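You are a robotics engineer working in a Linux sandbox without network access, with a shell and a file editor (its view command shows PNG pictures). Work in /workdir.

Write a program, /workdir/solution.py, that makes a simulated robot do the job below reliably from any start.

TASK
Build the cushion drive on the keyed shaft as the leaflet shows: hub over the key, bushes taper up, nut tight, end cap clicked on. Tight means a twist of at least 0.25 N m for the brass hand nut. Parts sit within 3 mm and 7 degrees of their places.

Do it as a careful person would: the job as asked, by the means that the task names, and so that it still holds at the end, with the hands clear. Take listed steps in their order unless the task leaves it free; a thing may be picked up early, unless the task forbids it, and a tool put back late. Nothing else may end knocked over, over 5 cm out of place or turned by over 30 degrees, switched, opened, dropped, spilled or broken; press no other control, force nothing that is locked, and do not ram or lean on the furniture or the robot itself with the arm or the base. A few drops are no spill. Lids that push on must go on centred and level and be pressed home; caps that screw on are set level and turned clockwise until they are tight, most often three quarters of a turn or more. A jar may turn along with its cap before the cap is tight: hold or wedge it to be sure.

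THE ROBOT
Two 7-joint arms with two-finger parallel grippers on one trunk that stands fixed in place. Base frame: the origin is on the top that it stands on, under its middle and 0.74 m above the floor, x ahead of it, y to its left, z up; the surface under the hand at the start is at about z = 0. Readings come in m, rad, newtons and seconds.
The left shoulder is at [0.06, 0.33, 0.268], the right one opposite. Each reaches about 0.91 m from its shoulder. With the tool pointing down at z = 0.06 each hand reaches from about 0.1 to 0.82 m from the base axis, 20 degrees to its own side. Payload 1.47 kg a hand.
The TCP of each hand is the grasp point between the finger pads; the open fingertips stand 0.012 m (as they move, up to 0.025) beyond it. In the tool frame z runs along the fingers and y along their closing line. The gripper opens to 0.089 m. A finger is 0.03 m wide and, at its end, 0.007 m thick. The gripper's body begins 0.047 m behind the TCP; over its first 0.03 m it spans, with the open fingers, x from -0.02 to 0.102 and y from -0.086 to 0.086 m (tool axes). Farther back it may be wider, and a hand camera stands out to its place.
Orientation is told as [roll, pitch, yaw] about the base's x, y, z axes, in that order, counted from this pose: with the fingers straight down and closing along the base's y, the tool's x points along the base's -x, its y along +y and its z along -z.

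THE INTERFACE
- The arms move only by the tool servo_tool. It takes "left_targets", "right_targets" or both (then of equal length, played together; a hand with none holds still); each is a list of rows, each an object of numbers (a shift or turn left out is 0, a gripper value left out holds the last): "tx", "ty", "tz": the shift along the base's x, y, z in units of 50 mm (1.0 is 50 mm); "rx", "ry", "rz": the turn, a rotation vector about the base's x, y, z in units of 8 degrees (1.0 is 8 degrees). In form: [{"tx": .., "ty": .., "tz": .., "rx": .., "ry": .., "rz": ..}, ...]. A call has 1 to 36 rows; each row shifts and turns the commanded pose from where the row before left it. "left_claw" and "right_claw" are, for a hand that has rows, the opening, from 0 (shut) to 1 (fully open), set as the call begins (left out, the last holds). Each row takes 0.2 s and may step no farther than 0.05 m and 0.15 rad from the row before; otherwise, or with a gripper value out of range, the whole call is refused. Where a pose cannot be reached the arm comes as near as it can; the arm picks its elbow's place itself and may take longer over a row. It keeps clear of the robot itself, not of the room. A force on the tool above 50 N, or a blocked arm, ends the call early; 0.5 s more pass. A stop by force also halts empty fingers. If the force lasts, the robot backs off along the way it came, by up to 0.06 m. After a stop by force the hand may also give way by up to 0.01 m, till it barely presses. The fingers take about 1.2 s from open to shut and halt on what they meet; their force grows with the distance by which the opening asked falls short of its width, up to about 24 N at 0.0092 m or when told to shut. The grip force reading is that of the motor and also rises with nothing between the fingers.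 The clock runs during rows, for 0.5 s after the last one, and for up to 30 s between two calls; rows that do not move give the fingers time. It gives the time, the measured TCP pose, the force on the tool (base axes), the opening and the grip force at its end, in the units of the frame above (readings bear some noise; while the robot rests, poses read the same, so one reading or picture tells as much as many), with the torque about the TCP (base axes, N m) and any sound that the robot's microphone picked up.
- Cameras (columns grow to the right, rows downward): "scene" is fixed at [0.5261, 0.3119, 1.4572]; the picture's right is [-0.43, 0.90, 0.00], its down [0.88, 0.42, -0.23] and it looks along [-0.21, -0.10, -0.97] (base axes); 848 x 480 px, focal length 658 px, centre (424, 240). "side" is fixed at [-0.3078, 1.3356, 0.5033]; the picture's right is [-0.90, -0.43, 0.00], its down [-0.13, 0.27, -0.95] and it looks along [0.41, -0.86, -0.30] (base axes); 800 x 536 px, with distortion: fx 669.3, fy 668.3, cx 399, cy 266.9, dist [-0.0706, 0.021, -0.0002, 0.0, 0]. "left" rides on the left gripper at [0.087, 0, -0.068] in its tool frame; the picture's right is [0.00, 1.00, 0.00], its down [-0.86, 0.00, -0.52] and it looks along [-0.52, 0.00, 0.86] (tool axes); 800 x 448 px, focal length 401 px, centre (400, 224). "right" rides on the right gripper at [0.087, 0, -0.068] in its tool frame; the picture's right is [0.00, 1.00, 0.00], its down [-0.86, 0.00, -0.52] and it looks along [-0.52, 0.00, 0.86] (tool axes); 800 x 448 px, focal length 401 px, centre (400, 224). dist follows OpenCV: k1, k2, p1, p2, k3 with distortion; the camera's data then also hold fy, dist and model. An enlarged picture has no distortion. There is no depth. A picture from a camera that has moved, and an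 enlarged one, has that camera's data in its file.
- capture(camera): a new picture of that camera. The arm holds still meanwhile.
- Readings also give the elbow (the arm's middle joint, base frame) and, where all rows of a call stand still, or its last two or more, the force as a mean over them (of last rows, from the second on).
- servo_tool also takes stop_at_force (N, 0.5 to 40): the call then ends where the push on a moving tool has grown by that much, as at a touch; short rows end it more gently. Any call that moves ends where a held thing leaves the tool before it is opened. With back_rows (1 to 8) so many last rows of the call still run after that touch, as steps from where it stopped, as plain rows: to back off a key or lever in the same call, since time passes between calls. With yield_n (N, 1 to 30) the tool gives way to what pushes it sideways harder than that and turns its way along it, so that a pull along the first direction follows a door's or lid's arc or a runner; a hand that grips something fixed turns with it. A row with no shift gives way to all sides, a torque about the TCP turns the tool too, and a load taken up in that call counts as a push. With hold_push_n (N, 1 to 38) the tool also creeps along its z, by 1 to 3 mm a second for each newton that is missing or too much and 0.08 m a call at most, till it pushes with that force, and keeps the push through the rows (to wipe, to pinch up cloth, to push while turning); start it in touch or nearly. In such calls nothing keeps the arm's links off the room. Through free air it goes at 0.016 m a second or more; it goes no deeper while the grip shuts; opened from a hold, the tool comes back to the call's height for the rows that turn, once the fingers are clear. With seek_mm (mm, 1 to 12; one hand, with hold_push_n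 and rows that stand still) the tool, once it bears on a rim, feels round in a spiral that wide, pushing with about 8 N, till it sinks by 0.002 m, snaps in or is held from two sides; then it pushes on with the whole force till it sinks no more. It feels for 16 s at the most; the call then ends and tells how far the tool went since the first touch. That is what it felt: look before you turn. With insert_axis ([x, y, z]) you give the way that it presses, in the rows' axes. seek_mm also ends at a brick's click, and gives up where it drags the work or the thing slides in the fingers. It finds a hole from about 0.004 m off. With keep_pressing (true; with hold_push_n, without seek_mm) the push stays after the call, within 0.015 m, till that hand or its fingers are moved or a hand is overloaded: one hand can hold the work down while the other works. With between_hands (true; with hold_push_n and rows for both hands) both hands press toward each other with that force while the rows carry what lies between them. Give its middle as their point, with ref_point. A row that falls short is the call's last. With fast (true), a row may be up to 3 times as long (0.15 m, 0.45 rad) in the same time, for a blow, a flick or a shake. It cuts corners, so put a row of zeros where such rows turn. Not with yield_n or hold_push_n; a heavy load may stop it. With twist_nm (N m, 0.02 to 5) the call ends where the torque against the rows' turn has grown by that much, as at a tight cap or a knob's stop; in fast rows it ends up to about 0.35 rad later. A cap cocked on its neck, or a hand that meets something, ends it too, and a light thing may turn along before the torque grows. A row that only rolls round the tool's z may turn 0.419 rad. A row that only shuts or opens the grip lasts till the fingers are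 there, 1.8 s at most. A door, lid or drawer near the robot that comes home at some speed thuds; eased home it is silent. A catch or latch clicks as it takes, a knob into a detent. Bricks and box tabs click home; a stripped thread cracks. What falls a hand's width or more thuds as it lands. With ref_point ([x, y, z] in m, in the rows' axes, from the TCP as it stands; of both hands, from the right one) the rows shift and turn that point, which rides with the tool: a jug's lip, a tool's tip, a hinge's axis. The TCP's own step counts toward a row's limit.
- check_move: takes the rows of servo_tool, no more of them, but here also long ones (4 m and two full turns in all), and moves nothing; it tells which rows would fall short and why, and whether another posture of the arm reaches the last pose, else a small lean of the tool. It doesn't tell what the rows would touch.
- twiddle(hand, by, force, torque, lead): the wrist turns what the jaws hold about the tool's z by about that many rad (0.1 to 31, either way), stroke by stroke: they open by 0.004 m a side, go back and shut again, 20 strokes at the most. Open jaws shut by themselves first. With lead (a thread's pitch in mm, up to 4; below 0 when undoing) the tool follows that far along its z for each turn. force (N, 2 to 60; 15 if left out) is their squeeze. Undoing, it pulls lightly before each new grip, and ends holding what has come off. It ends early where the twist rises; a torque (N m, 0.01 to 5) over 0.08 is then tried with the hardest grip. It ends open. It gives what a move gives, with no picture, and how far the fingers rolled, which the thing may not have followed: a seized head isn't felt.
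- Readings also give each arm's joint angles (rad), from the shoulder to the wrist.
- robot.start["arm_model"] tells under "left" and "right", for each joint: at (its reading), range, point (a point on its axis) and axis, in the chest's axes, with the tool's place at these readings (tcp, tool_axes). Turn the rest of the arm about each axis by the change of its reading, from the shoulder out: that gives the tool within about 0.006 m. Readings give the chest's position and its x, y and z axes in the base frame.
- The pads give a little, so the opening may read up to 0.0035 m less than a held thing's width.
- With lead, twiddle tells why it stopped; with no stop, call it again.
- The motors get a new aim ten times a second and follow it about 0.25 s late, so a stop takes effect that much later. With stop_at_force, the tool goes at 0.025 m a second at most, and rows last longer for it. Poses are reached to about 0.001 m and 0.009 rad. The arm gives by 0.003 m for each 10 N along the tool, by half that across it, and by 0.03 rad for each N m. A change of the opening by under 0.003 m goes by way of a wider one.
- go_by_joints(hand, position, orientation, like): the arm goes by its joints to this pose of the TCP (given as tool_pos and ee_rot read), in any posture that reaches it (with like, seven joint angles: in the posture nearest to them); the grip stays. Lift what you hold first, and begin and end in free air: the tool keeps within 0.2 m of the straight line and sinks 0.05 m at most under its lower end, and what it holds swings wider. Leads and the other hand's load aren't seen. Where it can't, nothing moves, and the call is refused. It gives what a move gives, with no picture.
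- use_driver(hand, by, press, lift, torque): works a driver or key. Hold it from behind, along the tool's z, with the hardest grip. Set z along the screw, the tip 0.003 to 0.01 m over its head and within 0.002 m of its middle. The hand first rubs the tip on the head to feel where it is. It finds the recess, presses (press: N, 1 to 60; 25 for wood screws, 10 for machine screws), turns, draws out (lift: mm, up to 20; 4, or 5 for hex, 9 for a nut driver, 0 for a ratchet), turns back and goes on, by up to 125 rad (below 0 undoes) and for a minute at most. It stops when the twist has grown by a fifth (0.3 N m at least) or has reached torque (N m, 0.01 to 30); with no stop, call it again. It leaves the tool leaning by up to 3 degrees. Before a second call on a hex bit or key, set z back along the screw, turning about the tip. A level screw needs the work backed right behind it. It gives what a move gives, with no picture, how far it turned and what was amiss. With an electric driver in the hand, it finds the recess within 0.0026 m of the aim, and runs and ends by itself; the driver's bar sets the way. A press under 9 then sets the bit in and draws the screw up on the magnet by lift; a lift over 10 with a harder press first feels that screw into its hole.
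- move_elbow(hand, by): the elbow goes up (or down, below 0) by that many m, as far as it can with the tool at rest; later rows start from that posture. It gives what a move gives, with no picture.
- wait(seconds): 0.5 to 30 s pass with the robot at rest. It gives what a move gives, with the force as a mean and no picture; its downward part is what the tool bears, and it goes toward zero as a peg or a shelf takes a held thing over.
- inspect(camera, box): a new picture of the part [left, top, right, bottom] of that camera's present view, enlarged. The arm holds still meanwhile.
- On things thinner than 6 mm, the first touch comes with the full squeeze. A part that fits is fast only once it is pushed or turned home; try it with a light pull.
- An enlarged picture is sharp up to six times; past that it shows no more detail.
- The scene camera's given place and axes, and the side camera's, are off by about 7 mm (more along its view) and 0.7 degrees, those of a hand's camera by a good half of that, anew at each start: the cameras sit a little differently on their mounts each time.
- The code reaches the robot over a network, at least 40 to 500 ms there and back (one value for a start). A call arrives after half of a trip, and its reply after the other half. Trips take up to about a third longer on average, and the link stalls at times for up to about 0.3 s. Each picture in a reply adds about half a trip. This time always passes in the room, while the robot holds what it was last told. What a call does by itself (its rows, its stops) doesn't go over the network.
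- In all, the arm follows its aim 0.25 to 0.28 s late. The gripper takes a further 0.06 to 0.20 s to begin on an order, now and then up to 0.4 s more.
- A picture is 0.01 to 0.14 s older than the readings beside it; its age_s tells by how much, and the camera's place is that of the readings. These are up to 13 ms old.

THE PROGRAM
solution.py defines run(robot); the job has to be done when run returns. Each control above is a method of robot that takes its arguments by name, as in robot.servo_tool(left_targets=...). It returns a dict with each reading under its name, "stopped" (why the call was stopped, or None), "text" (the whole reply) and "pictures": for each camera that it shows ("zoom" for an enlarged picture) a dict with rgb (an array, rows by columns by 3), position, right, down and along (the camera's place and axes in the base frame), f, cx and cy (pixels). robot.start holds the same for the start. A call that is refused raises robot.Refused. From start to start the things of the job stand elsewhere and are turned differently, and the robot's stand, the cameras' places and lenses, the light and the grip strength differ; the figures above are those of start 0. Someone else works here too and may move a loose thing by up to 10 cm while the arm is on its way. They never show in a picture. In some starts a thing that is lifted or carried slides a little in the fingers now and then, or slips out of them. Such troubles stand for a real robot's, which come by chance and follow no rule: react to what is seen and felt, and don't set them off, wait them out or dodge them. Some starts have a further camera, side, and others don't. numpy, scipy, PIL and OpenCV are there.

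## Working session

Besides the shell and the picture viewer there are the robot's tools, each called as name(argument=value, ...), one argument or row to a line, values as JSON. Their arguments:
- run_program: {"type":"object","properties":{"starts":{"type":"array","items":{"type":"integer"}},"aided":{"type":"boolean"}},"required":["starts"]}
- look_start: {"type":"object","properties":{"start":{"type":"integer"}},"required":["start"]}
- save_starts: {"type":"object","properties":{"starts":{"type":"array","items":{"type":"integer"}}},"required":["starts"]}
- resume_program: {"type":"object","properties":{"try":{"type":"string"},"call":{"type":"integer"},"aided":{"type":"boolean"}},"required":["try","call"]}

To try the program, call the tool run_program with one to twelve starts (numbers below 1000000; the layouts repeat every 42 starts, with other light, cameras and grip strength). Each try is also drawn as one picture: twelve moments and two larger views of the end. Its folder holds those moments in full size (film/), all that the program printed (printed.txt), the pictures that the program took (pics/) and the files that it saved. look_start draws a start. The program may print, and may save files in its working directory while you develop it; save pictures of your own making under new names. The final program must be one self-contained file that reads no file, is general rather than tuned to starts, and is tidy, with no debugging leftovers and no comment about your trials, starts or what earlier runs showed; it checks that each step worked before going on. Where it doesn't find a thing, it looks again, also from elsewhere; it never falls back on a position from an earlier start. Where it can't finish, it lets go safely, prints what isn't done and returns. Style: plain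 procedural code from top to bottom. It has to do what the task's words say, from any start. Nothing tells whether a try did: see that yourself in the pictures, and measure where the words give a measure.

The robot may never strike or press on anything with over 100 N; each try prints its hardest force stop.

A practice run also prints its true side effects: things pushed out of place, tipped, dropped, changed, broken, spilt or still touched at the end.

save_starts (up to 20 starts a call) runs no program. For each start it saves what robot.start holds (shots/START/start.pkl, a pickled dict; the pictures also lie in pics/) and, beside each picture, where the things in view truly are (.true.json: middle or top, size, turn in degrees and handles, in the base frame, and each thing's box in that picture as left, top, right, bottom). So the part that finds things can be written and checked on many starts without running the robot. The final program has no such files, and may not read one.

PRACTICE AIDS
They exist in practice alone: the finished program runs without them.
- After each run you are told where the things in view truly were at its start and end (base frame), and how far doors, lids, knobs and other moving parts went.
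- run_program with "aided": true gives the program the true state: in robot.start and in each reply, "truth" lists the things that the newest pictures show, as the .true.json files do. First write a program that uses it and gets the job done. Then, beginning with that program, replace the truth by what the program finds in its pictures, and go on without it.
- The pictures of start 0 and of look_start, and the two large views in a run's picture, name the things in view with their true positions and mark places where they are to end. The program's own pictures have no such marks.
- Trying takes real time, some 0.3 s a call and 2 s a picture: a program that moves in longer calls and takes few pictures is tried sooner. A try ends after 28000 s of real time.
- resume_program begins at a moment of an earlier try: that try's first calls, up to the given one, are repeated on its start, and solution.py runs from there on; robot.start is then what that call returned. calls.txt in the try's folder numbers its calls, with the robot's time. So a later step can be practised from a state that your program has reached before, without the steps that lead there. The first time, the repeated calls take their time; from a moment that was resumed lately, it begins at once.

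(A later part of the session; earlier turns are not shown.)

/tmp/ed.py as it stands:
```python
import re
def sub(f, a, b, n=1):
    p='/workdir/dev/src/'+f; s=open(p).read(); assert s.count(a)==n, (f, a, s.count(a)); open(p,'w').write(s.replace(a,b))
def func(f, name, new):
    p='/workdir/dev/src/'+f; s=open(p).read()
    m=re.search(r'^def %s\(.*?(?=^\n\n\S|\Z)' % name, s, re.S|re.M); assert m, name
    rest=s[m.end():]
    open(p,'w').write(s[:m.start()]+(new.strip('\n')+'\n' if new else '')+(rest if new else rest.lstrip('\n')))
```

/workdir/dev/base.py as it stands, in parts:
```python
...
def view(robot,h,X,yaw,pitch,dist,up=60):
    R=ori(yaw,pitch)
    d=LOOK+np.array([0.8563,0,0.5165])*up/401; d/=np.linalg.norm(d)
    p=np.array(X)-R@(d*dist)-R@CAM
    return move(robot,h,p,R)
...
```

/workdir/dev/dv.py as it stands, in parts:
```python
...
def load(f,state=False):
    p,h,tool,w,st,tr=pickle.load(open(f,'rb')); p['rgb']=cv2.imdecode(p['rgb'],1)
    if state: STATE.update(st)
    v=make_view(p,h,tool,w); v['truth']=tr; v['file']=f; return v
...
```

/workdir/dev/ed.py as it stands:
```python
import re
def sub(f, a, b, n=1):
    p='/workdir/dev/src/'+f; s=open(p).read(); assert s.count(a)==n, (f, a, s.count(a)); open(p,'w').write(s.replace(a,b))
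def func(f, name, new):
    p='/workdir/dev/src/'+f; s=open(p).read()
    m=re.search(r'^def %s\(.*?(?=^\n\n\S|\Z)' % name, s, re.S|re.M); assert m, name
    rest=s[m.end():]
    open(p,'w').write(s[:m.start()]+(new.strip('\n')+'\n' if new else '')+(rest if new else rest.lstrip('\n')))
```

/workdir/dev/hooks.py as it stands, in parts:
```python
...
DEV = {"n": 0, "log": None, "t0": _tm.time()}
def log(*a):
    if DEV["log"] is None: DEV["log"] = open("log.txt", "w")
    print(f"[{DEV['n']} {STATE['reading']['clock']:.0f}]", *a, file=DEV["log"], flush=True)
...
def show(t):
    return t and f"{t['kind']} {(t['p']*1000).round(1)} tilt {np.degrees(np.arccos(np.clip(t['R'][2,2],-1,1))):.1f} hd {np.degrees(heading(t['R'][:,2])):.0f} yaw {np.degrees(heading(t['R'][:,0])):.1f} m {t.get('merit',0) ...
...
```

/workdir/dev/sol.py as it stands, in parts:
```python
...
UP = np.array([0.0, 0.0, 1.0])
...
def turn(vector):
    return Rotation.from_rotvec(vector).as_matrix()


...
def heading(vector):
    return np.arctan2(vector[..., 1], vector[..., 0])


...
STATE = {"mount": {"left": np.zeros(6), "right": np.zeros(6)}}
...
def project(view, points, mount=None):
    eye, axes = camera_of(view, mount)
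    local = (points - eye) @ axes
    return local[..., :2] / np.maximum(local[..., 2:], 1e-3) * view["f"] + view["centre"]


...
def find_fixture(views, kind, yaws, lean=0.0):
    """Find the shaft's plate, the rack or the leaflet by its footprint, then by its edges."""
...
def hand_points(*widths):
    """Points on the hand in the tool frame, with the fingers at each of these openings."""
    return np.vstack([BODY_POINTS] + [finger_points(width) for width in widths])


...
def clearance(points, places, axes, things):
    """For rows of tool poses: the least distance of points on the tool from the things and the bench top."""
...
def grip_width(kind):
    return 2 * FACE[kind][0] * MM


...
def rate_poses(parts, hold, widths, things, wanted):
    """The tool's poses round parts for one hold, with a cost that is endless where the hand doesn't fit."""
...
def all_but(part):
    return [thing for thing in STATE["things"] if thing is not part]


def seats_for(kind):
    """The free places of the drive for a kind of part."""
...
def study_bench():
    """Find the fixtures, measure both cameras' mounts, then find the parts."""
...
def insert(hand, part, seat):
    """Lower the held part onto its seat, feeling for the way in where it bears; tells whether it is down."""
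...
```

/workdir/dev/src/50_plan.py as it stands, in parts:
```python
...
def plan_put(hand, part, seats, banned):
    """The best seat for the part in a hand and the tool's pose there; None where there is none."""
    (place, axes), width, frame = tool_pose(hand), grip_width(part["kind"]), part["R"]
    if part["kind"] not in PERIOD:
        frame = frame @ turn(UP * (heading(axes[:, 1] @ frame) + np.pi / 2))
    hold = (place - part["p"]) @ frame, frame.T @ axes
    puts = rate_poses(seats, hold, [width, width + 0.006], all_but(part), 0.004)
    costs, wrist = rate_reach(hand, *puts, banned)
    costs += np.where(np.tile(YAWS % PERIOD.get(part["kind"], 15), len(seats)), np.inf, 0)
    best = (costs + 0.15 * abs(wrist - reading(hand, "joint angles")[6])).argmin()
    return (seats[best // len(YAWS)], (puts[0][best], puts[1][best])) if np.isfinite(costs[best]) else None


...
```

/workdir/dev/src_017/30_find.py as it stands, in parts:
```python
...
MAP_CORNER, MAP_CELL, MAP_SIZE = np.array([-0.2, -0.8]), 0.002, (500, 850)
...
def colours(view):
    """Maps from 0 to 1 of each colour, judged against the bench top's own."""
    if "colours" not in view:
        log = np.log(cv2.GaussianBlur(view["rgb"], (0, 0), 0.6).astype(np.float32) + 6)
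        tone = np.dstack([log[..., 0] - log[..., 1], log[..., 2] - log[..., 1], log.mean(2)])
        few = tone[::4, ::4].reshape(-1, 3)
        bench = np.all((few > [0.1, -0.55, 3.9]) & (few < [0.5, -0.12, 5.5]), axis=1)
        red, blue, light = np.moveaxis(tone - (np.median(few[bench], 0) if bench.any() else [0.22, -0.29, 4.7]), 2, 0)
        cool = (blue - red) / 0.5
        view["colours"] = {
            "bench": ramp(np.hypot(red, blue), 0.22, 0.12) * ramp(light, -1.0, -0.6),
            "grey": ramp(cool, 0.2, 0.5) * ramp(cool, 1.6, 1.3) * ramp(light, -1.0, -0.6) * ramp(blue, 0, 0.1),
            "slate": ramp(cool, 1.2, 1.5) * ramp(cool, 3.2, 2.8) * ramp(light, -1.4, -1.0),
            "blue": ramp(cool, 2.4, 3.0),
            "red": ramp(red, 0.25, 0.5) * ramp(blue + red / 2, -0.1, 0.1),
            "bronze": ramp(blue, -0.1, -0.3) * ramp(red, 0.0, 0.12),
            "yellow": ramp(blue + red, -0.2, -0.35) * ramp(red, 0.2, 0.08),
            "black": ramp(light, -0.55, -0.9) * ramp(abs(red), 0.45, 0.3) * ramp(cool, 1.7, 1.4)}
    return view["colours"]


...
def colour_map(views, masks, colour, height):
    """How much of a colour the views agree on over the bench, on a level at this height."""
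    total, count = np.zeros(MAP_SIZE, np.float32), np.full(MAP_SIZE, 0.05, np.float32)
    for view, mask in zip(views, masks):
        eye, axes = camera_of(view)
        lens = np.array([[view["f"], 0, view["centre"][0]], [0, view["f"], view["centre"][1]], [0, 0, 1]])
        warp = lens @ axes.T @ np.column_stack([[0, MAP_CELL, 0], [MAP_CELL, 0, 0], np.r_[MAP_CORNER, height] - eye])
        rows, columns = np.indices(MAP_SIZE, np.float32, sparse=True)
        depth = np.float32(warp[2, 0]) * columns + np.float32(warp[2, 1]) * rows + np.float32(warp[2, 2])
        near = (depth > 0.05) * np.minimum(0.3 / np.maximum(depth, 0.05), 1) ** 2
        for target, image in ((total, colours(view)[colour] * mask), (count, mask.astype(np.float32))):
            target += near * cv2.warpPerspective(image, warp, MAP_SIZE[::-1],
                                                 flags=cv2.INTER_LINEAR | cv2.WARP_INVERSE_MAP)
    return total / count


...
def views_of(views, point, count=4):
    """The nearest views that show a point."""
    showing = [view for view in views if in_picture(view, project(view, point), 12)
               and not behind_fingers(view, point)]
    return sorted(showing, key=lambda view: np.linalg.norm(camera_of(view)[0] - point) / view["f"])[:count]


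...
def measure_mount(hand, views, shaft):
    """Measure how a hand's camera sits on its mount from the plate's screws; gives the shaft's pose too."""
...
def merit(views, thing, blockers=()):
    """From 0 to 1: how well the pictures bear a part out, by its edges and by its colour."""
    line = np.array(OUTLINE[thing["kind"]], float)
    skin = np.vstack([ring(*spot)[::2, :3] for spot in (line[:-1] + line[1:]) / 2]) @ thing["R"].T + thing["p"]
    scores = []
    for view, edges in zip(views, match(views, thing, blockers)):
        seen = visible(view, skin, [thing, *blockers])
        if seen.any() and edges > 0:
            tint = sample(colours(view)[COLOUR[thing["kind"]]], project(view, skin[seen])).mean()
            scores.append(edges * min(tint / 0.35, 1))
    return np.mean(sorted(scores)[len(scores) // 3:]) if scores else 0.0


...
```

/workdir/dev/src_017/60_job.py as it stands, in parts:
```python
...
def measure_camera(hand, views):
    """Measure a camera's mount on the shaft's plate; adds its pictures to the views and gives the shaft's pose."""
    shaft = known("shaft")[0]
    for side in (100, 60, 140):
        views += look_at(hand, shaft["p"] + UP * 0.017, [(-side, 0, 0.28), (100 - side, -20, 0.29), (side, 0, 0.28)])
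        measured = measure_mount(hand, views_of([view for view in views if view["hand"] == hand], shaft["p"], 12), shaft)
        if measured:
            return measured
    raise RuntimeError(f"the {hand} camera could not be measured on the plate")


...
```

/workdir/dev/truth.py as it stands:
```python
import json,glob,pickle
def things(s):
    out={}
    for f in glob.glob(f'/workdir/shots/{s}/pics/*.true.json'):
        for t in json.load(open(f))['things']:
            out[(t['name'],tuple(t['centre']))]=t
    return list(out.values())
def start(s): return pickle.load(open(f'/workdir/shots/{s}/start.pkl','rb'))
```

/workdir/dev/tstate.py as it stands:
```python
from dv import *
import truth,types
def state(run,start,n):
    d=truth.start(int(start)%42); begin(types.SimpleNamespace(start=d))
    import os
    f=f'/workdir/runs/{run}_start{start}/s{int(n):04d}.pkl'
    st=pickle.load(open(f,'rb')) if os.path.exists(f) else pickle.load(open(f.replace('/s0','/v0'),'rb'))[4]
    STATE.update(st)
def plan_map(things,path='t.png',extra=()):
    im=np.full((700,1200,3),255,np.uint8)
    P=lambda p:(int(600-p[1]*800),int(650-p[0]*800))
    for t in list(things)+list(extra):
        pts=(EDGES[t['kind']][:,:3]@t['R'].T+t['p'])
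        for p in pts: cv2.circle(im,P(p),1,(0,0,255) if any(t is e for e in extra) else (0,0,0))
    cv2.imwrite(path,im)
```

```bash
cd /workdir/dev; for s in 49 44 63 77 70; do ls ../runs/020_start$s 2>&1 | wc -l; tail -2 ../runs/020_start$s/log.txt 2>&1 | cut -c1-150; done; df -h /workdir | tail -1; du -sh ../runs; free -g | head -2; python3 odd.py 020 73 53 54 57 64 79 80 | cut -c1-175
```

```text
16
[38 50] look left
[39 51] gbj left [0.27  0.08  0.298] ok err [-0.4  0.9 -0.4] [-4. -4.  0.] F [-0.3  0.5  0.1] w 0.0889 dq 0.02 
24
[61 92] gbj right [ 0.284 -0.04   0.21 ] ok err [0.8 0.2 0.1] [1. 2. 3.] F [ 0.5 -0.2  0.5] w 0.0889 dq 0.01 
[63 93] look right
24
[61 97] gbj right [0.234 0.204 0.21 ] ok err [ 0.2 -0.8  0.3] [-3. -4. -1.] F [ 0.7 -0.9  0. ] w 0.0888 dq 0.01 
[63 98] look right
24
[61 97] gbj right [0.284 0.06  0.21 ] ok err [0.7 0.1 0.1] [ 0. -4. -1.] F [ 1.  -0.8  0. ] w 0.0889 dq 0.01 
[63 99] look right
24
[61 88] gbj right [0.233 0.004 0.21 ] ok err [-0.4  0.1  0.2] [-3.  1.  4.] F [ 0.  -0.1 -0.6] w 0.0887 dq 0.01 
[63 89] look right
/dev/vda        252G  3.7G   78G   5% /
2.0G	../runs
               total        used        free      shared  buff/cache   available
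Mem:               3           0           3           0           0           3
== 73 seeks {'bush': 4, 'spacer': 1}
   pin [85 222] <choose_plan> pin right cost 6.18 open 0.026 lean 37 pick [0.4113 -0.0339 0.0318] to drive
   pin [96 245] <plan_put> None
   pin [106 272] <choose_plan> None
   pin [106 272] <choose_plan> pin right cost 0.76 open 0.026 lean 3 pick [0.4644 -0.0476 0.0301] to pin [452.5 -72.5 10.3] t 97.0 hd 135 yaw -45.0 m 0.00
   nut [106 272] <choose_plan> nut right cost 0.49 open 0.053 lean 0 pick [0.4776 -0.0175 0.0285] to nut [160. -20. 0.] t 0.0 hd 0 yaw 0.0 m 0.00
   pin [124 336] <choose_plan> pin right cost 0.78 open 0.026 lean 3 pick [0.4644 -0.0476 0.0301] to pin [452.5 -72.5 10.3] t 97.0 hd 135 yaw -45.0 m 0.00
   pin [253 602] <choose_plan> pin right cost 5.54 open 0.026 lean 57 pick [0.44 -0.0765 0.0281] to drive
   pin [266 630] servo_tool stopped: stopped in row 7 (right hand): the held thing left the tool []
   pin [266 630] move right [0.355 -0.082 0.086] SHORT err [65.1 -10.6 -12.3] [1047. -1389. 1173.] F [-0.4 0. 0.2] w 0.0001 {'speed': 0.15}
   pin [277 648] <sightings_on_things> ['pin [411.4 256.2 24.] t 85.6 hd 92 yaw 89.3 m 0.26None', 'pin [417.4 7.8 49.7] t 175.2 hd -147 yaw -180.0 m 0.26None', 'pin [412.2 162
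   pin [277 648] <find_again> ['pin [413.3 -85.5 10.3] t 97.0 hd -94 yaw 85.7 m 0.43']
   pin [277 648] <choose_plan> pin right cost 5.27 open 0.026 lean 57 pick [0.4107 -0.1196 0.0281] to drive
   nut [559 1254] <find_again> ['nut [185.6 -96. -0.] t 0.0 hd 95 yaw 0.0 m 0.77']
== 53 seeks {'bush': 4, 'pulley': 1, 'nut': 1, 'cap': 1}
== 54 seeks {'hub': 1, 'bush': 3, 'spacer': 1}
   pulley [407 761] servo_tool stopped: stopped in row 3 (left hand): the held thing left the tool []
   pulley [407 761] move left [0.265 -0.064 0.099] SHORT err [0.3 3.3 -2.3] [3. -4. 2.] F [0.5 0. 0.4] w 0.0 {'speed': 0.1}
   pulley [419 782] <find_again> ['pulley [265.6 -62.7 -0.] t 0.0 hd -160 yaw 32.6 m 0.79']
== 57 seeks {'pin': 1, 'bush': 3, 'nut': 1}
   pin [87 205] <choose_plan> pin left cost 5.75 open 0.026 lean 37 pick [0.1862 0.2966 0.0318] to drive
== 64 seeks {'pin': 1, 'bush': 3, 'nut': 1, 'cap': 1}
   hub [86 198] <find_again> ['hub [316.9 145.7 0.] t 0.0 hd -94 yaw -37.7 m 0.66']
   hub [96 219] servo_tool stopped: stopped in row 9 (left hand): the held thing left the tool []
   hub [96 219] move left [0.299 -0.049 0.2] SHORT err [22.1 162.7 -93.4] [-1. -1. 2059.] F [-0.1 0.6 -0.4] w 0.0 {'speed': 0.15}
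   hub [107 235] <find_again> ['hub [316.6 138.7 0.] t 0.0 hd -26 yaw -44.1 m 0.63']
   pin [129 279] <choose_plan> pin left cost 0.62 open 0.026 lean 3 pick [0.4795 0.1182 0.0301] to pin [302.4 120. 10.3] t 97.0 hd 0 yaw 180.0 m 0.00
   pin [150 340] <choose_plan> pin left cost 5.09 open 0.026 lean 57 pick [0.3441 0.12 0.028] to drive
== 79 seeks {'pin': 1, 'bush': 4}
   pin [87 192] <choose_plan> pin left cost 6.12 open 0.026 lean 37 pick [0.4811 0.2982 0.0318] to drive
   pin [98 212] <plan_put> None
   bush [288 526] <check_seated> True bush [336.8 28.4 39.5] t 0.0 hd -108 yaw -0.0 m 0.37 | tr [1.2 2.6 1.] t 0 yaw -52.0
== 80 seeks {'hub': 1, 'pin': 1, 'bush': 5, 'pulley': 1}
   hub [86 233] <find_again> ['hub [276.4 220. -0.] t 0.0 hd 78 yaw 61.6 m 0.64']
   pin [110 296] <choose_plan> pin left cost 5.61 open 0.026 lean 47 pick [0.4205 0.0453 0.0293] to drive
```

View /workdir/runs/020_start54/film.png

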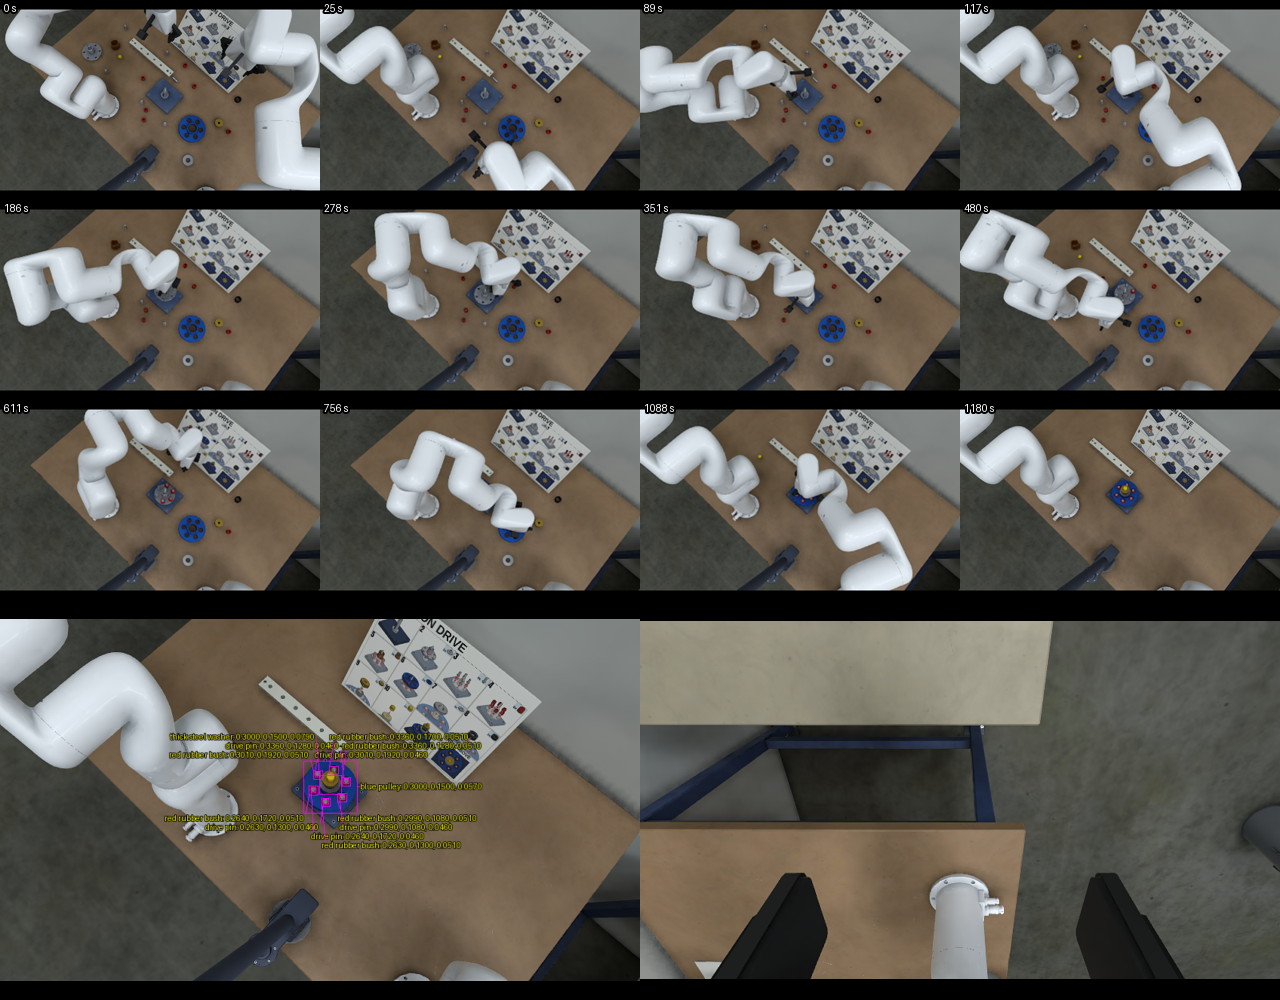

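```bash
cd /workdir/dev; cat > tmem.py <<'E'
from tstate import *
import resource
rss=lambda: resource.getrusage(resource.RUSAGE_SELF).ru_maxrss//1024
run,s=sys.argv[1:3]; print('import',rss())
fs=sorted(glob.glob(f'/workdir/runs/{run}_start{s}/v*.pkl'))[:20]
state(run,s,int(fs[-1][-8:-4])); views=[load(f) for f in fs]; print('views',rss()); t0=time.time()
keep=STATE['things'][:4]; STATE['things']=keep
sol.find_shaft=lambda: (keep.append(find_fixture(views[:14],"shaft",np.radians(np.arange(-90,90,6)))), print('shaft',rss(),time.time()-t0),views)[2]
sol.look_at=lambda *a: []
study_bench(); print('done',rss(),time.time()-t0, len(STATE['things']))
print([round(t['merit'],2) for t in STATE['things'][7:]])
E
python3 tmem.py 020 79; cat > /tmp/a.py <<'E'
import sys; sys.path.insert(0,'/workdir/dev')
from tstate import *
for s,n in ((73,96),(79,98)):
    f=[f for f in sorted(glob.glob(f'/workdir/runs/020_start{s}/v*.pkl')) if int(f[-8:-4])>n][0]
    state('020',s,int(f[-8:-4])); v=load(f); h=v['hand']; part=STATE['held'][h]; place,axes=v['tool']; frame=part['R']; w=grip_width('pin')
    frame = frame @ turn(UP * (heading(axes[:, 1] @ frame) + np.pi / 2)); hold=(place - part["p"]) @ frame, frame.T @ axes
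    print(s,hold[0],np.degrees(np.arccos(-hold[1][2,2])),hold[1][2,1])
    seats=seats_for('pin'); P,A,c=rate_poses(seats,hold,[w,w+.006],all_but(part),.004)
    g=clearance(hand_points(w,w+.006),P,A,all_but(part)); print(np.sort(g)[-5:],np.isfinite(c).sum())
E
python3 /tmp/a.py
```

```text
import 168
views 265
shaft 434 2.473551034927368
done 508 30.91128158569336 26
[np.float64(0.76), np.float64(0.53), np.float64(0.71), np.float64(0.66), np.float64(0.71), np.float64(0.72), np.float64(0.61), np.float64(0.74), np.float64(0.73), np.float64(0.72), np.float64(0.72), np.float64(0.71), np.float64(0.7), np.float64(0.66), np.float64(0.66), np.float64(0.66), np.float64(0.59), np.float64(0.51), np.float64(0.4)]
73 [-0.0249  0.      0.0327] 59.872360981187555 1.3478812325858312e-08
[0.0005 0.0005 0.0005 0.0005 0.0005] 0
79 [-0.0251 -0.      0.0326] 59.81504006439154 -8.515981139097118e-11
[0.0008 0.0008 0.0008 0.0008 0.0008] 0
```

```bash
cd /workdir/dev; cat > /tmp/e4.py <<'E'
import sys; sys.path.insert(0,'/workdir/dev')
from ed import *
sub('30_find.py','"""Maps from 0 to 1 of each colour,','"""Maps from 0 to 255 of each colour,')
sub('30_find.py','''        view["colours"] = {
''','''        maps = {
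''')
sub('30_find.py','''    return view["colours"]''','''        view["colours"] = {name: (255 * share).astype(np.uint8) for name, share in maps.items()}
    return view["colours"]''')
sub('30_find.py','''        for target, image in ((total, colours(view)[colour] * mask), (count, mask.astype(np.float32))):''',
'''        for target, image in ((total, colours(view)[colour] * mask), (count, 255 * mask)):''')
sub('30_find.py','np.full(MAP_SIZE, 0.05, np.float32)','np.full(MAP_SIZE, 12, np.float32)')
sub('30_find.py','project(view, skin[seen])).mean()','project(view, skin[seen])).mean() / 255')
sub('50_plan.py','''    puts = rate_poses(seats, hold, [width, width + 0.006], all_but(part), 0.004)
    costs, wrist''','''    nearly = [{**seat, "p": seat["p"] + UP * 0.002} for seat in seats]
    puts = rate_poses(nearly, hold, [width, width + 0.006], all_but(part), 0.004)
    costs, wrist''')
sub('60_job.py','''        measured = measure_mount(hand, views_of([view for view in views if view["hand"] == hand], shaft["p"], 12), shaft)
''','''        own = [view for view in views if view["hand"] == hand]
        measured = measure_mount(hand, views_of(own, shaft["p"], 12), shaft)
''')
E
python3 /tmp/e4.py; ./build.sh; python3 tmem.py 020 79 | sed 's/np.float64//g'
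cat > p_inject.py <<'E'
RNG = np.random.default_rng()
INJECT = {"hub": .2, "pin": .2, "bush": .25, "sleeve": .4, "pulley": .3, "washer": .4, "spacer": .4, "nut": .4, "cap": .4}
_carry, _move2 = carry, move
def carry(hand, part, goal):
    if part.get("attempts") == 1 and not part.get("injected") and RNG.random() < INJECT[part["kind"]] * 0.85 ** DEV.get("drops", 0):
        DEV["drop"] = part
    part["injected"] = True
    r = _carry(hand, part, goal); DEV.pop("drop", None); return r
def move(hand, poses, *a, **k):
    part = DEV.pop("drop", None)
    if part is None: return _move2(hand, poses, *a, **k)
    DEV["drops"] = DEV.get("drops", 0) + 1
    n = max(len(poses) - int(RNG.integers(0, min(len(poses), 12))), 1)
    _move2(hand, poses[:n], *a, **k)
    log("NOTE inject", show(part), "of", n, len(poses))
    _move2(hand, poses[n:n + 3] or [STATE["aim"][hand]], speed=0.15, width=grip_width(part["kind"]) + 0.012)
    _move2(hand, [STATE["aim"][hand]], width=0)
    return False
E
./build.sh /workdir/dev/p_inject.py
```

```text
import 168
views 265
shaft 328 2.432133197784424
done 350 30.28572678565979 26
[(0.76), (0.53), (0.71), (0.66), (0.71), (0.72), (0.61), (0.74), (0.73), (0.72), (0.72), (0.71), (0.7), (0.66), (0.66), (0.66), (0.59), (0.51), (0.4)]
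```

run_program(
  starts=[49,44,63,77,70,43,45],
  aided=true,
)

```text
start 49: the program ran to its end; ended at 750 s after 410 calls; force stops 11, the hardest at 56 N; side effects: none; picture: runs/021_start49/film.png
truly, at the start (base frame, m): small steel hub middle [0.168, 0.044, 0.023], turned 55.0 degrees; drive pin middle [0.49, 0.324, 0.018], turned -56.0 degrees; red rubber bush middle [0.409, -0.041, 0.011], turned 148.0 degrees; drive pin middle [0.499, 0.096, 0.018], turned 38.0 degrees; red rubber bush middle [0.369, 0.176, 0.011], turned -17.0 degrees; drive pin middle [0.345, 0.221, 0.018], turned 161.0 degrees; red rubber bush middle [0.318, -0.384, 0.011], turned -94.0 degrees; drive pin middle [0.268, 0.2, 0.018], turned 78.0 degrees; red rubber bush middle [0.314, 0.08, 0.011], turned -103.0 degrees; drive pin middle [0.47, 0.185, 0.018], turned -45.0 degrees; red rubber bush middle [0.192, -0.225, 0.011], turned 147.0 degrees; drive pin middle [0.307, 0.288, 0.018], turned -96.0 degrees; red rubber bush middle [0.382, -0.368, 0.011], turned -12.0 degrees; bronze bearing sleeve middle [0.318, 0.443, 0.019], turned -48.0 degrees; blue pulley middle [0.314, -0.242, 0.016], turned -61.0 degrees; thick steel washer middle [0.044, -0.143, 0.004], turned -68.0 degrees
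truly, at the end (base frame, m): small steel hub middle [0.3, -0.05, 0.051], turned -92.0 degrees; drive pin middle [0.298, -0.092, 0.046], turned -120.0 degrees; red rubber bush middle [0.264, -0.028, 0.051], turned 168.0 degrees; drive pin middle [0.264, -0.028, 0.046], turned 4.0 degrees; red rubber bush middle [0.301, -0.009, 0.051], turned 41.0 degrees; drive pin middle [0.263, -0.07, 0.046], turned 115.0 degrees; red rubber bush middle [0.336, -0.072, 0.051], turned -35.0 degrees; drive pin middle [0.336, -0.072, 0.046], turned 50.0 degrees; red rubber bush middle [0.262, -0.07, 0.051], turned -55.0 degrees; drive pin middle [0.337, -0.03, 0.046], turned -83.0 degrees; red rubber bush middle [0.336, -0.03, 0.051], turned 137.0 degrees; drive pin middle [0.301, -0.008, 0.046], turned -149.0 degrees; red rubber bush middle [0.314, -0.08, 0.048], turned 116.0 degrees; bronze bearing sleeve middle [0.318, 0.443, 0.019], turned -48.0 degrees; blue pulley middle [0.314, -0.242, 0.016], turned -61.0 degrees; thick steel washer middle [0.044, -0.143, 0.004], turned -68.0 degrees
Not done: bush, sleeve, pulley, washer, spacer, nut, cap; a bush could not be fitted.
snapped False 750 s, real 1508

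start 44: the program ran to its end; ended at 188 s after 86 calls; force stops 0; side effects: none; picture: runs/021_start44/film.png
truly, at the start (base frame, m): small steel hub middle [0.147, 0.064, 0.023], turned -154.0 degrees; drive pin middle [0.094, 0.192, 0.018], turned 43.0 degrees; red rubber bush middle [0.442, -0.106, 0.011], turned 67.0 degrees; drive pin middle [0.16, 0.219, 0.018], turned 164.0 degrees; red rubber bush middle [0.439, -0.158, 0.011], turned -20.0 degrees; drive pin middle [0.313, 0.316, 0.018], turned -107.0 degrees; red rubber bush middle [0.469, -0.207, 0.011], turned 87.0 degrees; drive pin middle [0.346, 0.109, 0.018], turned 18.0 degrees; red rubber bush middle [0.467, -0.255, 0.011], turned -60.0 degrees; drive pin middle [0.333, -0.13, 0.019], turned -26.0 degrees; red rubber bush middle [0.481, -0.32, 0.011], turned -14.0 degrees; drive pin middle [0.401, -0.226, 0.018], turned -177.0 degrees; red rubber bush middle [0.272, -0.341, 0.011], turned -86.0 degrees; bronze bearing sleeve middle [0.378, 0.329, 0.019], turned -176.0 degrees; blue pulley middle [0.128, -0.167, 0.016], turned -69.0 degrees; thick steel washer middle [0.325, -0.169, 0.004], turned -151.0 degrees
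truly, at the end (base frame, m): small steel hub middle [0.068, 0.043, 0.023], turned -157.0 degrees; drive pin middle [0.094, 0.192, 0.018], turned 43.0 degrees; red rubber bush middle [0.442, -0.106, 0.011], turned 67.0 degrees; drive pin middle [0.16, 0.219, 0.018], turned 164.0 degrees; red rubber bush middle [0.439, -0.158, 0.011], turned -20.0 degrees; drive pin middle [0.313, 0.316, 0.018], turned -107.0 degrees; red rubber bush middle [0.469, -0.207, 0.011], turned 87.0 degrees; drive pin middle [0.346, 0.109, 0.018], turned 18.0 degrees; red rubber bush middle [0.467, -0.255, 0.011], turned -60.0 degrees; drive pin middle [0.333, -0.13, 0.019], turned -26.0 degrees; red rubber bush middle [0.481, -0.32, 0.011], turned -14.0 degrees; drive pin middle [0.401, -0.226, 0.018], turned -177.0 degrees; red rubber bush middle [0.272, -0.341, 0.011], turned -86.0 degrees; bronze bearing sleeve middle [0.378, 0.329, 0.019], turned -176.0 degrees; blue pulley middle [0.128, -0.167, 0.016], turned -69.0 degrees; thick steel washer middle [0.325, -0.169, 0.004], turned -151.0 degrees
Not done: hub, pin, bush, sleeve, pulley, washer, spacer, nut, cap; a hub could not be fitted.
snapped False 188 s, real 960

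start 63: the program ran to its end; ended at 173 s after 93 calls; force stops 0; side effects: none; picture: runs/021_start63/film.png
truly, at the start (base frame, m): small steel hub middle [0.059, 0.169, 0.023], turned 126.0 degrees; drive pin middle [0.395, 0.507, 0.018], turned -45.0 degrees; red rubber bush middle [0.203, 0.091, 0.011], turned 142.0 degrees; drive pin middle [0.407, 0.434, 0.018], turned -71.0 degrees; red rubber bush middle [0.454, -0.028, 0.011], turned 6.0 degrees; drive pin middle [0.421, 0.582, 0.018], turned -86.0 degrees; red rubber bush middle [0.074, 0.057, 0.011], turned -141.0 degrees; drive pin middle [0.2, 0.313, 0.018], turned -31.0 degrees; red rubber bush middle [0.463, 0.196, 0.011], turned 97.0 degrees; drive pin middle [0.31, 0.536, 0.008], turned -79.0 degrees; red rubber bush middle [0.275, 0.349, 0.011], turned -150.0 degrees; drive pin middle [0.406, 0.124, 0.018], turned -114.0 degrees; red rubber bush middle [0.474, -0.078, 0.011], turned 67.0 degrees; bronze bearing sleeve middle [0.249, 0.548, 0.019], turned -3.0 degrees; blue pulley middle [0.278, -0.012, 0.016], turned -87.0 degrees; thick steel washer middle [0.427, -0.177, 0.004], turned -135.0 degrees
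truly, at the end (base frame, m): small steel hub middle [-0.038, 0.173, 0.023], turned 124.0 degrees; drive pin middle [0.395, 0.507, 0.018], turned -45.0 degrees; red rubber bush middle [0.203, 0.091, 0.011], turned 142.0 degrees; drive pin middle [0.407, 0.434, 0.018], turned -71.0 degrees; red rubber bush middle [0.454, -0.028, 0.011], turned 6.0 degrees; drive pin middle [0.421, 0.582, 0.018], turned -86.0 degrees; red rubber bush middle [0.074, 0.057, 0.011], turned -141.0 degrees; drive pin middle [0.2, 0.313, 0.018], turned -31.0 degrees; red rubber bush middle [0.463, 0.196, 0.011], turned 97.0 degrees; drive pin middle [0.31, 0.536, 0.008], turned -79.0 degrees; red rubber bush middle [0.275, 0.349, 0.011], turned -150.0 degrees; drive pin middle [0.406, 0.124, 0.018], turned -114.0 degrees; red rubber bush middle [0.474, -0.078, 0.011], turned 67.0 degrees; bronze bearing sleeve middle [0.249, 0.548, 0.019], turned -3.0 degrees; blue pulley middle [0.278, -0.012, 0.016], turned -87.0 degrees; thick steel washer middle [0.427, -0.177, 0.004], turned -135.0 degrees
Not done: hub, pin, bush, sleeve, pulley, washer, spacer, nut, cap; the hub could not be put down.
snapped False 173 s, real 250

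start 77: the program ran to its end; ended at 906 s after 487 calls; force stops 0; side effects: none; picture: runs/021_start77/film.png
truly, at the start (base frame, m): small steel hub middle [0.133, 0.168, 0.023], turned -167.0 degrees; drive pin middle [0.354, 0.187, 0.018], turned -120.0 degrees; red rubber bush middle [0.113, -0.17, 0.011], turned -50.0 degrees; drive pin middle [0.356, 0.321, 0.018], turned -79.0 degrees; red rubber bush middle [0.454, 0.01, 0.011], turned -102.0 degrees; drive pin middle [0.411, 0.033, 0.018], turned -168.0 degrees; red rubber bush middle [0.236, 0.179, 0.011], turned -104.0 degrees; drive pin middle [0.486, 0.148, 0.018], turned -104.0 degrees; red rubber bush middle [0.386, -0.282, 0.011], turned 103.0 degrees; drive pin middle [0.41, 0.322, 0.025], turned 154.0 degrees; red rubber bush middle [0.472, 0.078, 0.011], turned -24.0 degrees; drive pin middle [0.146, 0.443, 0.018], turned 69.0 degrees; red rubber bush middle [0.47, -0.106, 0.011], turned 156.0 degrees; bronze bearing sleeve middle [0.467, 0.392, 0.019], turned 54.0 degrees; blue pulley middle [0.291, -0.171, 0.016], turned -77.0 degrees; thick steel washer middle [0.139, -0.254, 0.004], turned -147.0 degrees
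truly, at the end (base frame, m): small steel hub middle [0.3, 0.05, 0.051], turned -91.0 degrees; drive pin middle [0.264, 0.071, 0.046], turned -110.0 degrees; red rubber bush middle [0.316, 0.026, 0.048], turned -162.0 degrees; drive pin middle [0.336, 0.07, 0.046], turned -121.0 degrees; red rubber bush middle [0.263, 0.03, 0.051], turned -123.0 degrees; drive pin middle [0.336, 0.028, 0.046], turned -157.0 degrees; red rubber bush middle [0.3, 0.092, 0.051], turned -108.0 degrees; drive pin middle [0.301, 0.092, 0.046], turned -110.0 degrees; red rubber bush middle [0.299, 0.007, 0.051], turned 158.0 degrees; drive pin middle [0.263, 0.03, 0.046], turned 95.0 degrees; red rubber bush middle [0.336, 0.07, 0.051], turned -41.0 degrees; drive pin middle [0.299, 0.007, 0.046], turned -34.0 degrees; red rubber bush middle [0.263, 0.071, 0.051], turned -176.0 degrees; bronze bearing sleeve middle [0.467, 0.392, 0.019], turned 54.0 degrees; blue pulley middle [0.291, -0.171, 0.016], turned -77.0 degrees; thick steel washer middle [0.139, -0.254, 0.004], turned -147.0 degrees
Not done: bush, sleeve, pulley, washer, spacer, nut, cap; a bush could not be fitted.
snapped False 906 s, real 1536

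start 70: the program ran to its end; ended at 808 s after 450 calls; force stops 0; side effects: none; picture: runs/021_start70/film.png
truly, at the start (base frame, m): small steel hub middle [0.08, 0.163, 0.023], turned -46.0 degrees; drive pin middle [0.358, 0.384, 0.018], turned 113.0 degrees; red rubber bush middle [0.428, -0.107, 0.011], turned -92.0 degrees; drive pin middle [0.445, 0.206, 0.018], turned -97.0 degrees; drive pin middle [0.407, 0.282, 0.018], turned 63.0 degrees; red rubber bush middle [0.426, -0.165, 0.011], turned 119.0 degrees; drive pin middle [0.316, 0.221, 0.018], turned 160.0 degrees; red rubber bush middle [0.361, -0.204, 0.011], turned -118.0 degrees; drive pin middle [0.075, 0.415, 0.018], turned -134.0 degrees; red rubber bush middle [0.422, -0.02, 0.011], turned 101.0 degrees; drive pin middle [0.262, 0.293, 0.018], turned 147.0 degrees; red rubber bush middle [0.39, -0.272, 0.011], turned 78.0 degrees; bronze bearing sleeve middle [0.434, 0.43, 0.019], turned 51.0 degrees; blue pulley middle [0.229, -0.223, 0.016], turned -6.0 degrees; thick steel washer middle [0.12, -0.028, 0.004], turned 94.0 degrees; black spacer middle [0.366, 0.011, 0.008], turned 158.0 degrees
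truly, at the end (base frame, m): small steel hub middle [0.25, 0.0, 0.051], turned -88.0 degrees; drive pin middle [0.213, 0.02, 0.046], turned 44.0 degrees; red rubber bush middle [0.215, -0.022, 0.051], turned -61.0 degrees; drive pin middle [0.215, -0.022, 0.046], turned -138.0 degrees; red rubber bush middle [0.329, 0.03, 0.011], turned -166.0 degrees; drive pin middle [0.286, 0.023, 0.046], turned 23.0 degrees; red rubber bush middle [0.287, -0.02, 0.051], turned 155.0 degrees; drive pin middle [0.248, 0.042, 0.046], turned 126.0 degrees; red rubber bush middle [0.248, 0.042, 0.051], turned -40.0 degrees; drive pin middle [0.252, -0.042, 0.046], turned 126.0 degrees; red rubber bush middle [0.286, 0.022, 0.051], turned 99.0 degrees; drive pin middle [0.288, -0.02, 0.046], turned 99.0 degrees; red rubber bush middle [0.252, -0.042, 0.051], turned 123.0 degrees; bronze bearing sleeve middle [0.434, 0.43, 0.019], turned 51.0 degrees; blue pulley middle [0.229, -0.223, 0.016], turned -6.0 degrees; thick steel washer middle [0.12, -0.028, 0.004], turned 94.0 degrees
Not done: bush, sleeve, pulley, washer, spacer, nut, cap; a bush could not be fitted.
snapped False 808 s, real 1316

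start 43: the program ran to its end; ended at 855 s after 535 calls; force stops 0; side effects: none; picture: runs/021_start43/film.png
truly, at the start (base frame, m): small steel hub middle [0.492, 0.372, 0.023], turned 100.0 degrees; drive pin middle [0.298, 0.243, 0.018], turned 30.0 degrees; red rubber bush middle [0.417, 0.088, 0.011], turned 117.0 degrees; drive pin middle [0.355, 0.306, 0.018], turned -116.0 degrees; red rubber bush middle [0.354, 0.161, 0.011], turned 19.0 degrees; drive pin middle [0.465, 0.018, 0.018], turned -84.0 degrees; red rubber bush middle [0.479, 0.108, 0.011], turned -53.0 degrees; drive pin middle [0.212, 0.326, 0.018], turned 34.0 degrees; red rubber bush middle [0.486, -0.225, 0.011], turned 87.0 degrees; drive pin middle [0.464, 0.228, 0.018], turned 8.0 degrees; red rubber bush middle [0.296, 0.193, 0.011], turned -29.0 degrees; drive pin middle [0.298, 0.346, 0.018], turned 108.0 degrees; red rubber bush middle [0.303, -0.064, 0.011], turned -18.0 degrees; bronze bearing sleeve middle [0.127, 0.47, 0.019], turned -55.0 degrees; blue pulley middle [0.165, -0.142, 0.016], turned 142.0 degrees; thick steel washer middle [0.312, -0.219, 0.004], turned -122.0 degrees
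truly, at the end (base frame, m): small steel hub middle [0.3, 0.05, 0.051], turned -93.0 degrees; drive pin middle [0.302, 0.092, 0.046], turned 5.0 degrees; red rubber bush middle [0.337, 0.069, 0.051], turned 60.0 degrees; drive pin middle [0.262, 0.031, 0.046], turned -176.0 degrees; red rubber bush middle [0.263, 0.031, 0.051], turned -13.0 degrees; drive pin middle [0.265, 0.073, 0.046], turned -108.0 degrees; red rubber bush middle [0.298, 0.008, 0.051], turned -89.0 degrees; drive pin middle [0.298, 0.008, 0.046], turned -33.0 degrees; red rubber bush middle [0.265, 0.073, 0.051], turned 133.0 degrees; drive pin middle [0.335, 0.027, 0.046], turned -24.0 degrees; red rubber bush middle [0.303, 0.092, 0.051], turned -45.0 degrees; drive pin middle [0.337, 0.069, 0.046], turned 53.0 degrees; red rubber bush middle [0.335, 0.027, 0.051], turned -7.0 degrees; bronze bearing sleeve middle [0.3, 0.05, 0.055], turned -180.0 degrees; blue pulley middle [0.3, 0.05, 0.057], turned 147.0 degrees; thick steel washer middle [0.3, 0.05, 0.079], turned -86.0 degrees
Not done: spacer, nut, cap; a spacer could not be fitted.
snapped False 854 s, real 1255

start 45: the program ran to its end; ended at 718 s after 404 calls; force stops 0; side effects: none; picture: runs/021_start45/film.png
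truly, at the start (base frame, m): small steel hub middle [0.195, 0.318, 0.023], turned 166.0 degrees; drive pin middle [0.274, 0.508, 0.018], turned 48.0 degrees; red rubber bush middle [0.415, 0.132, 0.011], turned 81.0 degrees; drive pin middle [0.492, 0.392, 0.018], turned -15.0 degrees; red rubber bush middle [0.145, -0.107, 0.011], turned 119.0 degrees; drive pin middle [0.295, 0.457, 0.018], turned 156.0 degrees; red rubber bush middle [0.509, 0.048, 0.011], turned 80.0 degrees; drive pin middle [0.207, 0.59, 0.018], turned -121.0 degrees; red rubber bush middle [0.167, 0.214, 0.011], turned -34.0 degrees; drive pin middle [0.331, 0.552, 0.018], turned 64.0 degrees; red rubber bush middle [0.402, 0.19, 0.011], turned -127.0 degrees; drive pin middle [0.347, 0.241, 0.018], turned 141.0 degrees; red rubber bush middle [0.167, 0.145, 0.011], turned -138.0 degrees; bronze bearing sleeve middle [0.306, 0.334, 0.019], turned 175.0 degrees; blue pulley middle [0.256, -0.071, 0.016], turned 2.0 degrees; thick steel washer middle [0.284, -0.223, 0.004], turned 41.0 degrees
truly, at the end (base frame, m): small steel hub middle [0.3, 0.15, 0.051], turned -91.0 degrees; drive pin middle [0.3, 0.108, 0.046], turned -37.0 degrees; red rubber bush middle [0.337, 0.17, 0.051], turned 80.0 degrees; drive pin middle [0.264, 0.172, 0.046], turned -69.0 degrees; red rubber bush middle [0.299, 0.108, 0.051], turned 109.0 degrees; drive pin middle [0.337, 0.17, 0.046], turned 106.0 degrees; red rubber bush middle [0.271, 0.153, 0.048], turned -35.0 degrees; drive pin middle [0.336, 0.128, 0.046], turned 145.0 degrees; red rubber bush middle [0.336, 0.128, 0.051], turned -3.0 degrees; drive pin middle [0.301, 0.192, 0.046], turned 169.0 degrees; red rubber bush middle [0.301, 0.192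, 0.051], turned -2.0 degrees; drive pin middle [0.264, 0.13, 0.046], turned 113.0 degrees; red rubber bush middle [0.264, 0.129, 0.051], turned -156.0 degrees; bronze bearing sleeve middle [0.306, 0.334, 0.019], turned 175.0 degrees; blue pulley middle [0.256, -0.071, 0.016], turned 2.0 degrees; thick steel washer middle [0.284, -0.223, 0.004], turned 41.0 degrees
Not done: bush, sleeve, pulley, washer, spacer, nut, cap; a bush could not be fitted.
snapped False 718 s, real 1191
```

```bash
cd /workdir/dev; python3 odd.py 021 44 63 49 | cut -c1-200 | awk '!s[substr($0,index($0,"]"))]++' | head -90
```

```text
== 44 seeks {}
   hub [85 154] <find_again> ['hub [67.8 43. -0.] t 0.0 hd -133 yaw 113.5 m 0.69']
   hub [85 154] <choose_plan> None
== 63 seeks {}
   hub [68 132] <inspect_part> False hub [58.6 171.2 0.] t 0.0 hd -64 yaw 35.7 m 0.56 moved [0. 0. 0.] | tr [-88.6 12.8 -0.3] t 0 yaw 124.0
   hub [79 148] <find_again> ['hub [-29.7 184.3 -0.] t 0.0 hd 152 yaw 33.9 m 0.71']
   hub [89 164] <plan_put> None
== 49 seeks {'hub': 1, 'bush': 3}
   hub [75 138] <measure_held> False shift(tool) [0.6 -0.14 7.92] turn [-0.1 -0.5 -0.9] hub [299.1 -49.8 133.3] t 0.6 hd -85 yaw -179.1 m 0.33 | tr [-0.1 0.1 -0.5] t 1 yaw -86.0
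   hub [85 156] <insert> False off seat [1.4 0.8 42.1]
   hub [86 158] servo_tool stopped: stopped in row 3 (right hand): the force on the tool passed its limit at 50 N (the readings are from after the stop) [('stops so far', '1, th
   hub [86 158] move right [0.299 -0.049 0.21] SHORT err [0.5 1.4 -72.2] [7. -10. 27.] F [2.7 2.1 -6.4] w 0.0095 {'speed': 0.05}
   hub [87 159] servo_tool stopped: stopped in row 2 (right hand): the force on the tool passed its limit at 50 N (the readings are from after the stop) [('stops so far', '2, th
   hub [87 159] move right [0.3 -0.048 0.21] SHORT err [-0.2 -0.5 -71.6] [2. 0. 0.] F [2.9 1.7 -6.3] w 0.0095
   hub [88 161] go_by_joints stopped: stopped (right hand): the force on the tool passed its limit at 50 N (the readings are from after the stop) [('stops so far', '3, the harde
   hub [88 161] gbj right [0.283 -0.039 0.221] SHORT err [16.1 -10.1 -79.4] [-15. 15. 2976.] F [2.9 3.2 -7.8] w 0.0095 dq 3.27
   hub [89 162] servo_tool stopped: stopped in row 3 (right hand): the force on the tool passed its limit at 51 N (the readings are from after the stop) [('stops so far', '4, th
   hub [89 162] move right [0.283 -0.039 0.221] SHORT err [16.1 -9.9 -78.] [-6. 15. 2804.] F [0.3 1.2 -5.5] w 0.0095
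   hub [90 163] servo_tool stopped: stopped in row 2 (right hand): the force on the tool passed its limit at 50 N (the readings are from after the stop) [('stops so far', '5, th
   hub [90 163] move right [0.3 -0.049 0.21] SHORT err [-0.3 0.1 -65.5] [5. -4. 2.] F [1.1 1.8 -6.4] w 0.0095
   hub [91 165] go_by_joints stopped: stopped (right hand): the force on the tool passed its limit at 50 N (the readings are from after the stop) [('stops so far', '6, the harde
   hub [91 165] gbj right [0.294 -0.058 0.241] SHORT err [5.7 8.4 -94.8] [-23. 149. -1448.] F [-2.1 -1.7 0.3] w 0.0095 dq 1.50
   hub [92 166] servo_tool stopped: stopped in row 3 (right hand): the force on the tool passed its limit at 52 N (the readings are from after the stop) [('stops so far', '7, th
   hub [92 166] move right [0.294 -0.058 0.241] SHORT err [5.7 9. -93.7] [-30. 156. -1507.] F [-1.1 0.2 -2.2] w 0.0095
   hub [93 167] servo_tool stopped: stopped in row 2 (right hand): the force on the tool passed its limit at 55 N (the readings are from after the stop) [('stops so far', '8, th
   hub [93 167] move right [0.299 -0.049 0.21] SHORT err [0.3 -0.3 -61.1] [-4. 3. -0.] F [1.3 0.8 -5.4] w 0.0095
   hub [94 168] go_by_joints stopped: stopped (right hand): the force on the tool passed its limit at 50 N (the readings are from after the stop) [('stops so far', '9, the harde
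   hub [94 168] gbj right [0.314 -0.065 0.221] SHORT err [-13.9 15.8 -72.1] [-25. -8. 208.] F [1.9 1.8 -6.8] w 0.0095 dq 0.22
   hub [95 169] servo_tool stopped: stopped in row 2 (right hand): the force on the tool passed its limit at 50 N (the readings are from after the stop) [('stops so far', '10, t
   hub [95 169] move right [0.314 -0.065 0.221] SHORT err [-14.3 16. -71.8] [-28. -9. 210.] F [1.4 1.6 -7.1] w 0.0095
   hub [96 170] servo_tool stopped: stopped in row 2 (right hand): the force on the tool passed its limit at 56 N (the readings are from after the stop) [('stops so far', '11, t
   hub [96 170] move right [0.299 -0.049 0.21] SHORT err [0.7 1.5 -57.1] [3. 0. 0.] F [-1.3 -0.9 4.5] w 0.0
   hub [97 174] go_by_joints stopped: [('stops so far', '11, the hardest at 56 N')]
   hub [98 176] servo_tool stopped: [('stops so far', '11, the hardest at 56 N')]
   hub [99 177] wait stopped: [('stops so far', '11, the hardest at 56 N')]
   hub [106 185] <sightings_on_things> ['hub [299.9 -50.5 27.7] t 0.0 hd -29 yaw -179.6 m 0.64True']
   hub [106 185] <find_again> []
   bush [297 497] NOTE inject bush [312.4 -81.6 149.7] t 0.3 hd 141 yaw 54.7 m 0.67 of 19 24
   bush [310 513] <sightings_on_things> ['bush [312.4 -81.1 38.4] t 10.5 hd 32 yaw -0.4 m 0.53None', 'bush [313.5 -81.8 56.5] t 175.8 hd 139 yaw -179.9 m 0.42None']
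   bush [310 513] <find_again> ['bush [408.9 -41.1 -0.] t 0.0 hd 102 yaw -0.0 m 0.72', 'bush [313.8 79.9 0.] t 0.0 hd 122 yaw 0.0 m 0.69', 'bush [369. 176.3 0.] t 0.0 hd 72 yaw 0
   bush [347 614] NOTE inject bush [263.7 -72.5 83.7] t 0.2 hd 109 yaw -0.3 m 0.66 of 13 13
   bush [360 632] <sightings_on_things> ['bush [265.8 -81.2 26.9] t 101.4 hd -151 yaw 29.5 m 0.31None', 'bush [275.3 -79.7 36.8] t 13.6 hd -59 yaw 0.7 m 0.30None', 'bush [262.9 -
   bush [360 632] <find_again> ['bush [369. 176.3 0.] t 0.0 hd 72 yaw 0.0 m 0.67', 'bush [312.4 -81.1 38.4] t 10.5 hd 32 yaw -0.4 m 0.53', 'bush [262.9 -72.2 61.3] t 16.0 hd -49 
   bush [373 666] <measure_held> True shift(tool) [1.08 0.36 0.] turn [0. -0. 0.2] bush [265.2 -73.5 84.2] t 0.4 hd -126 yaw 28.3 m 0.33 | tr [-2.1 0.6 -2.7] t 8 yaw -54.0
```

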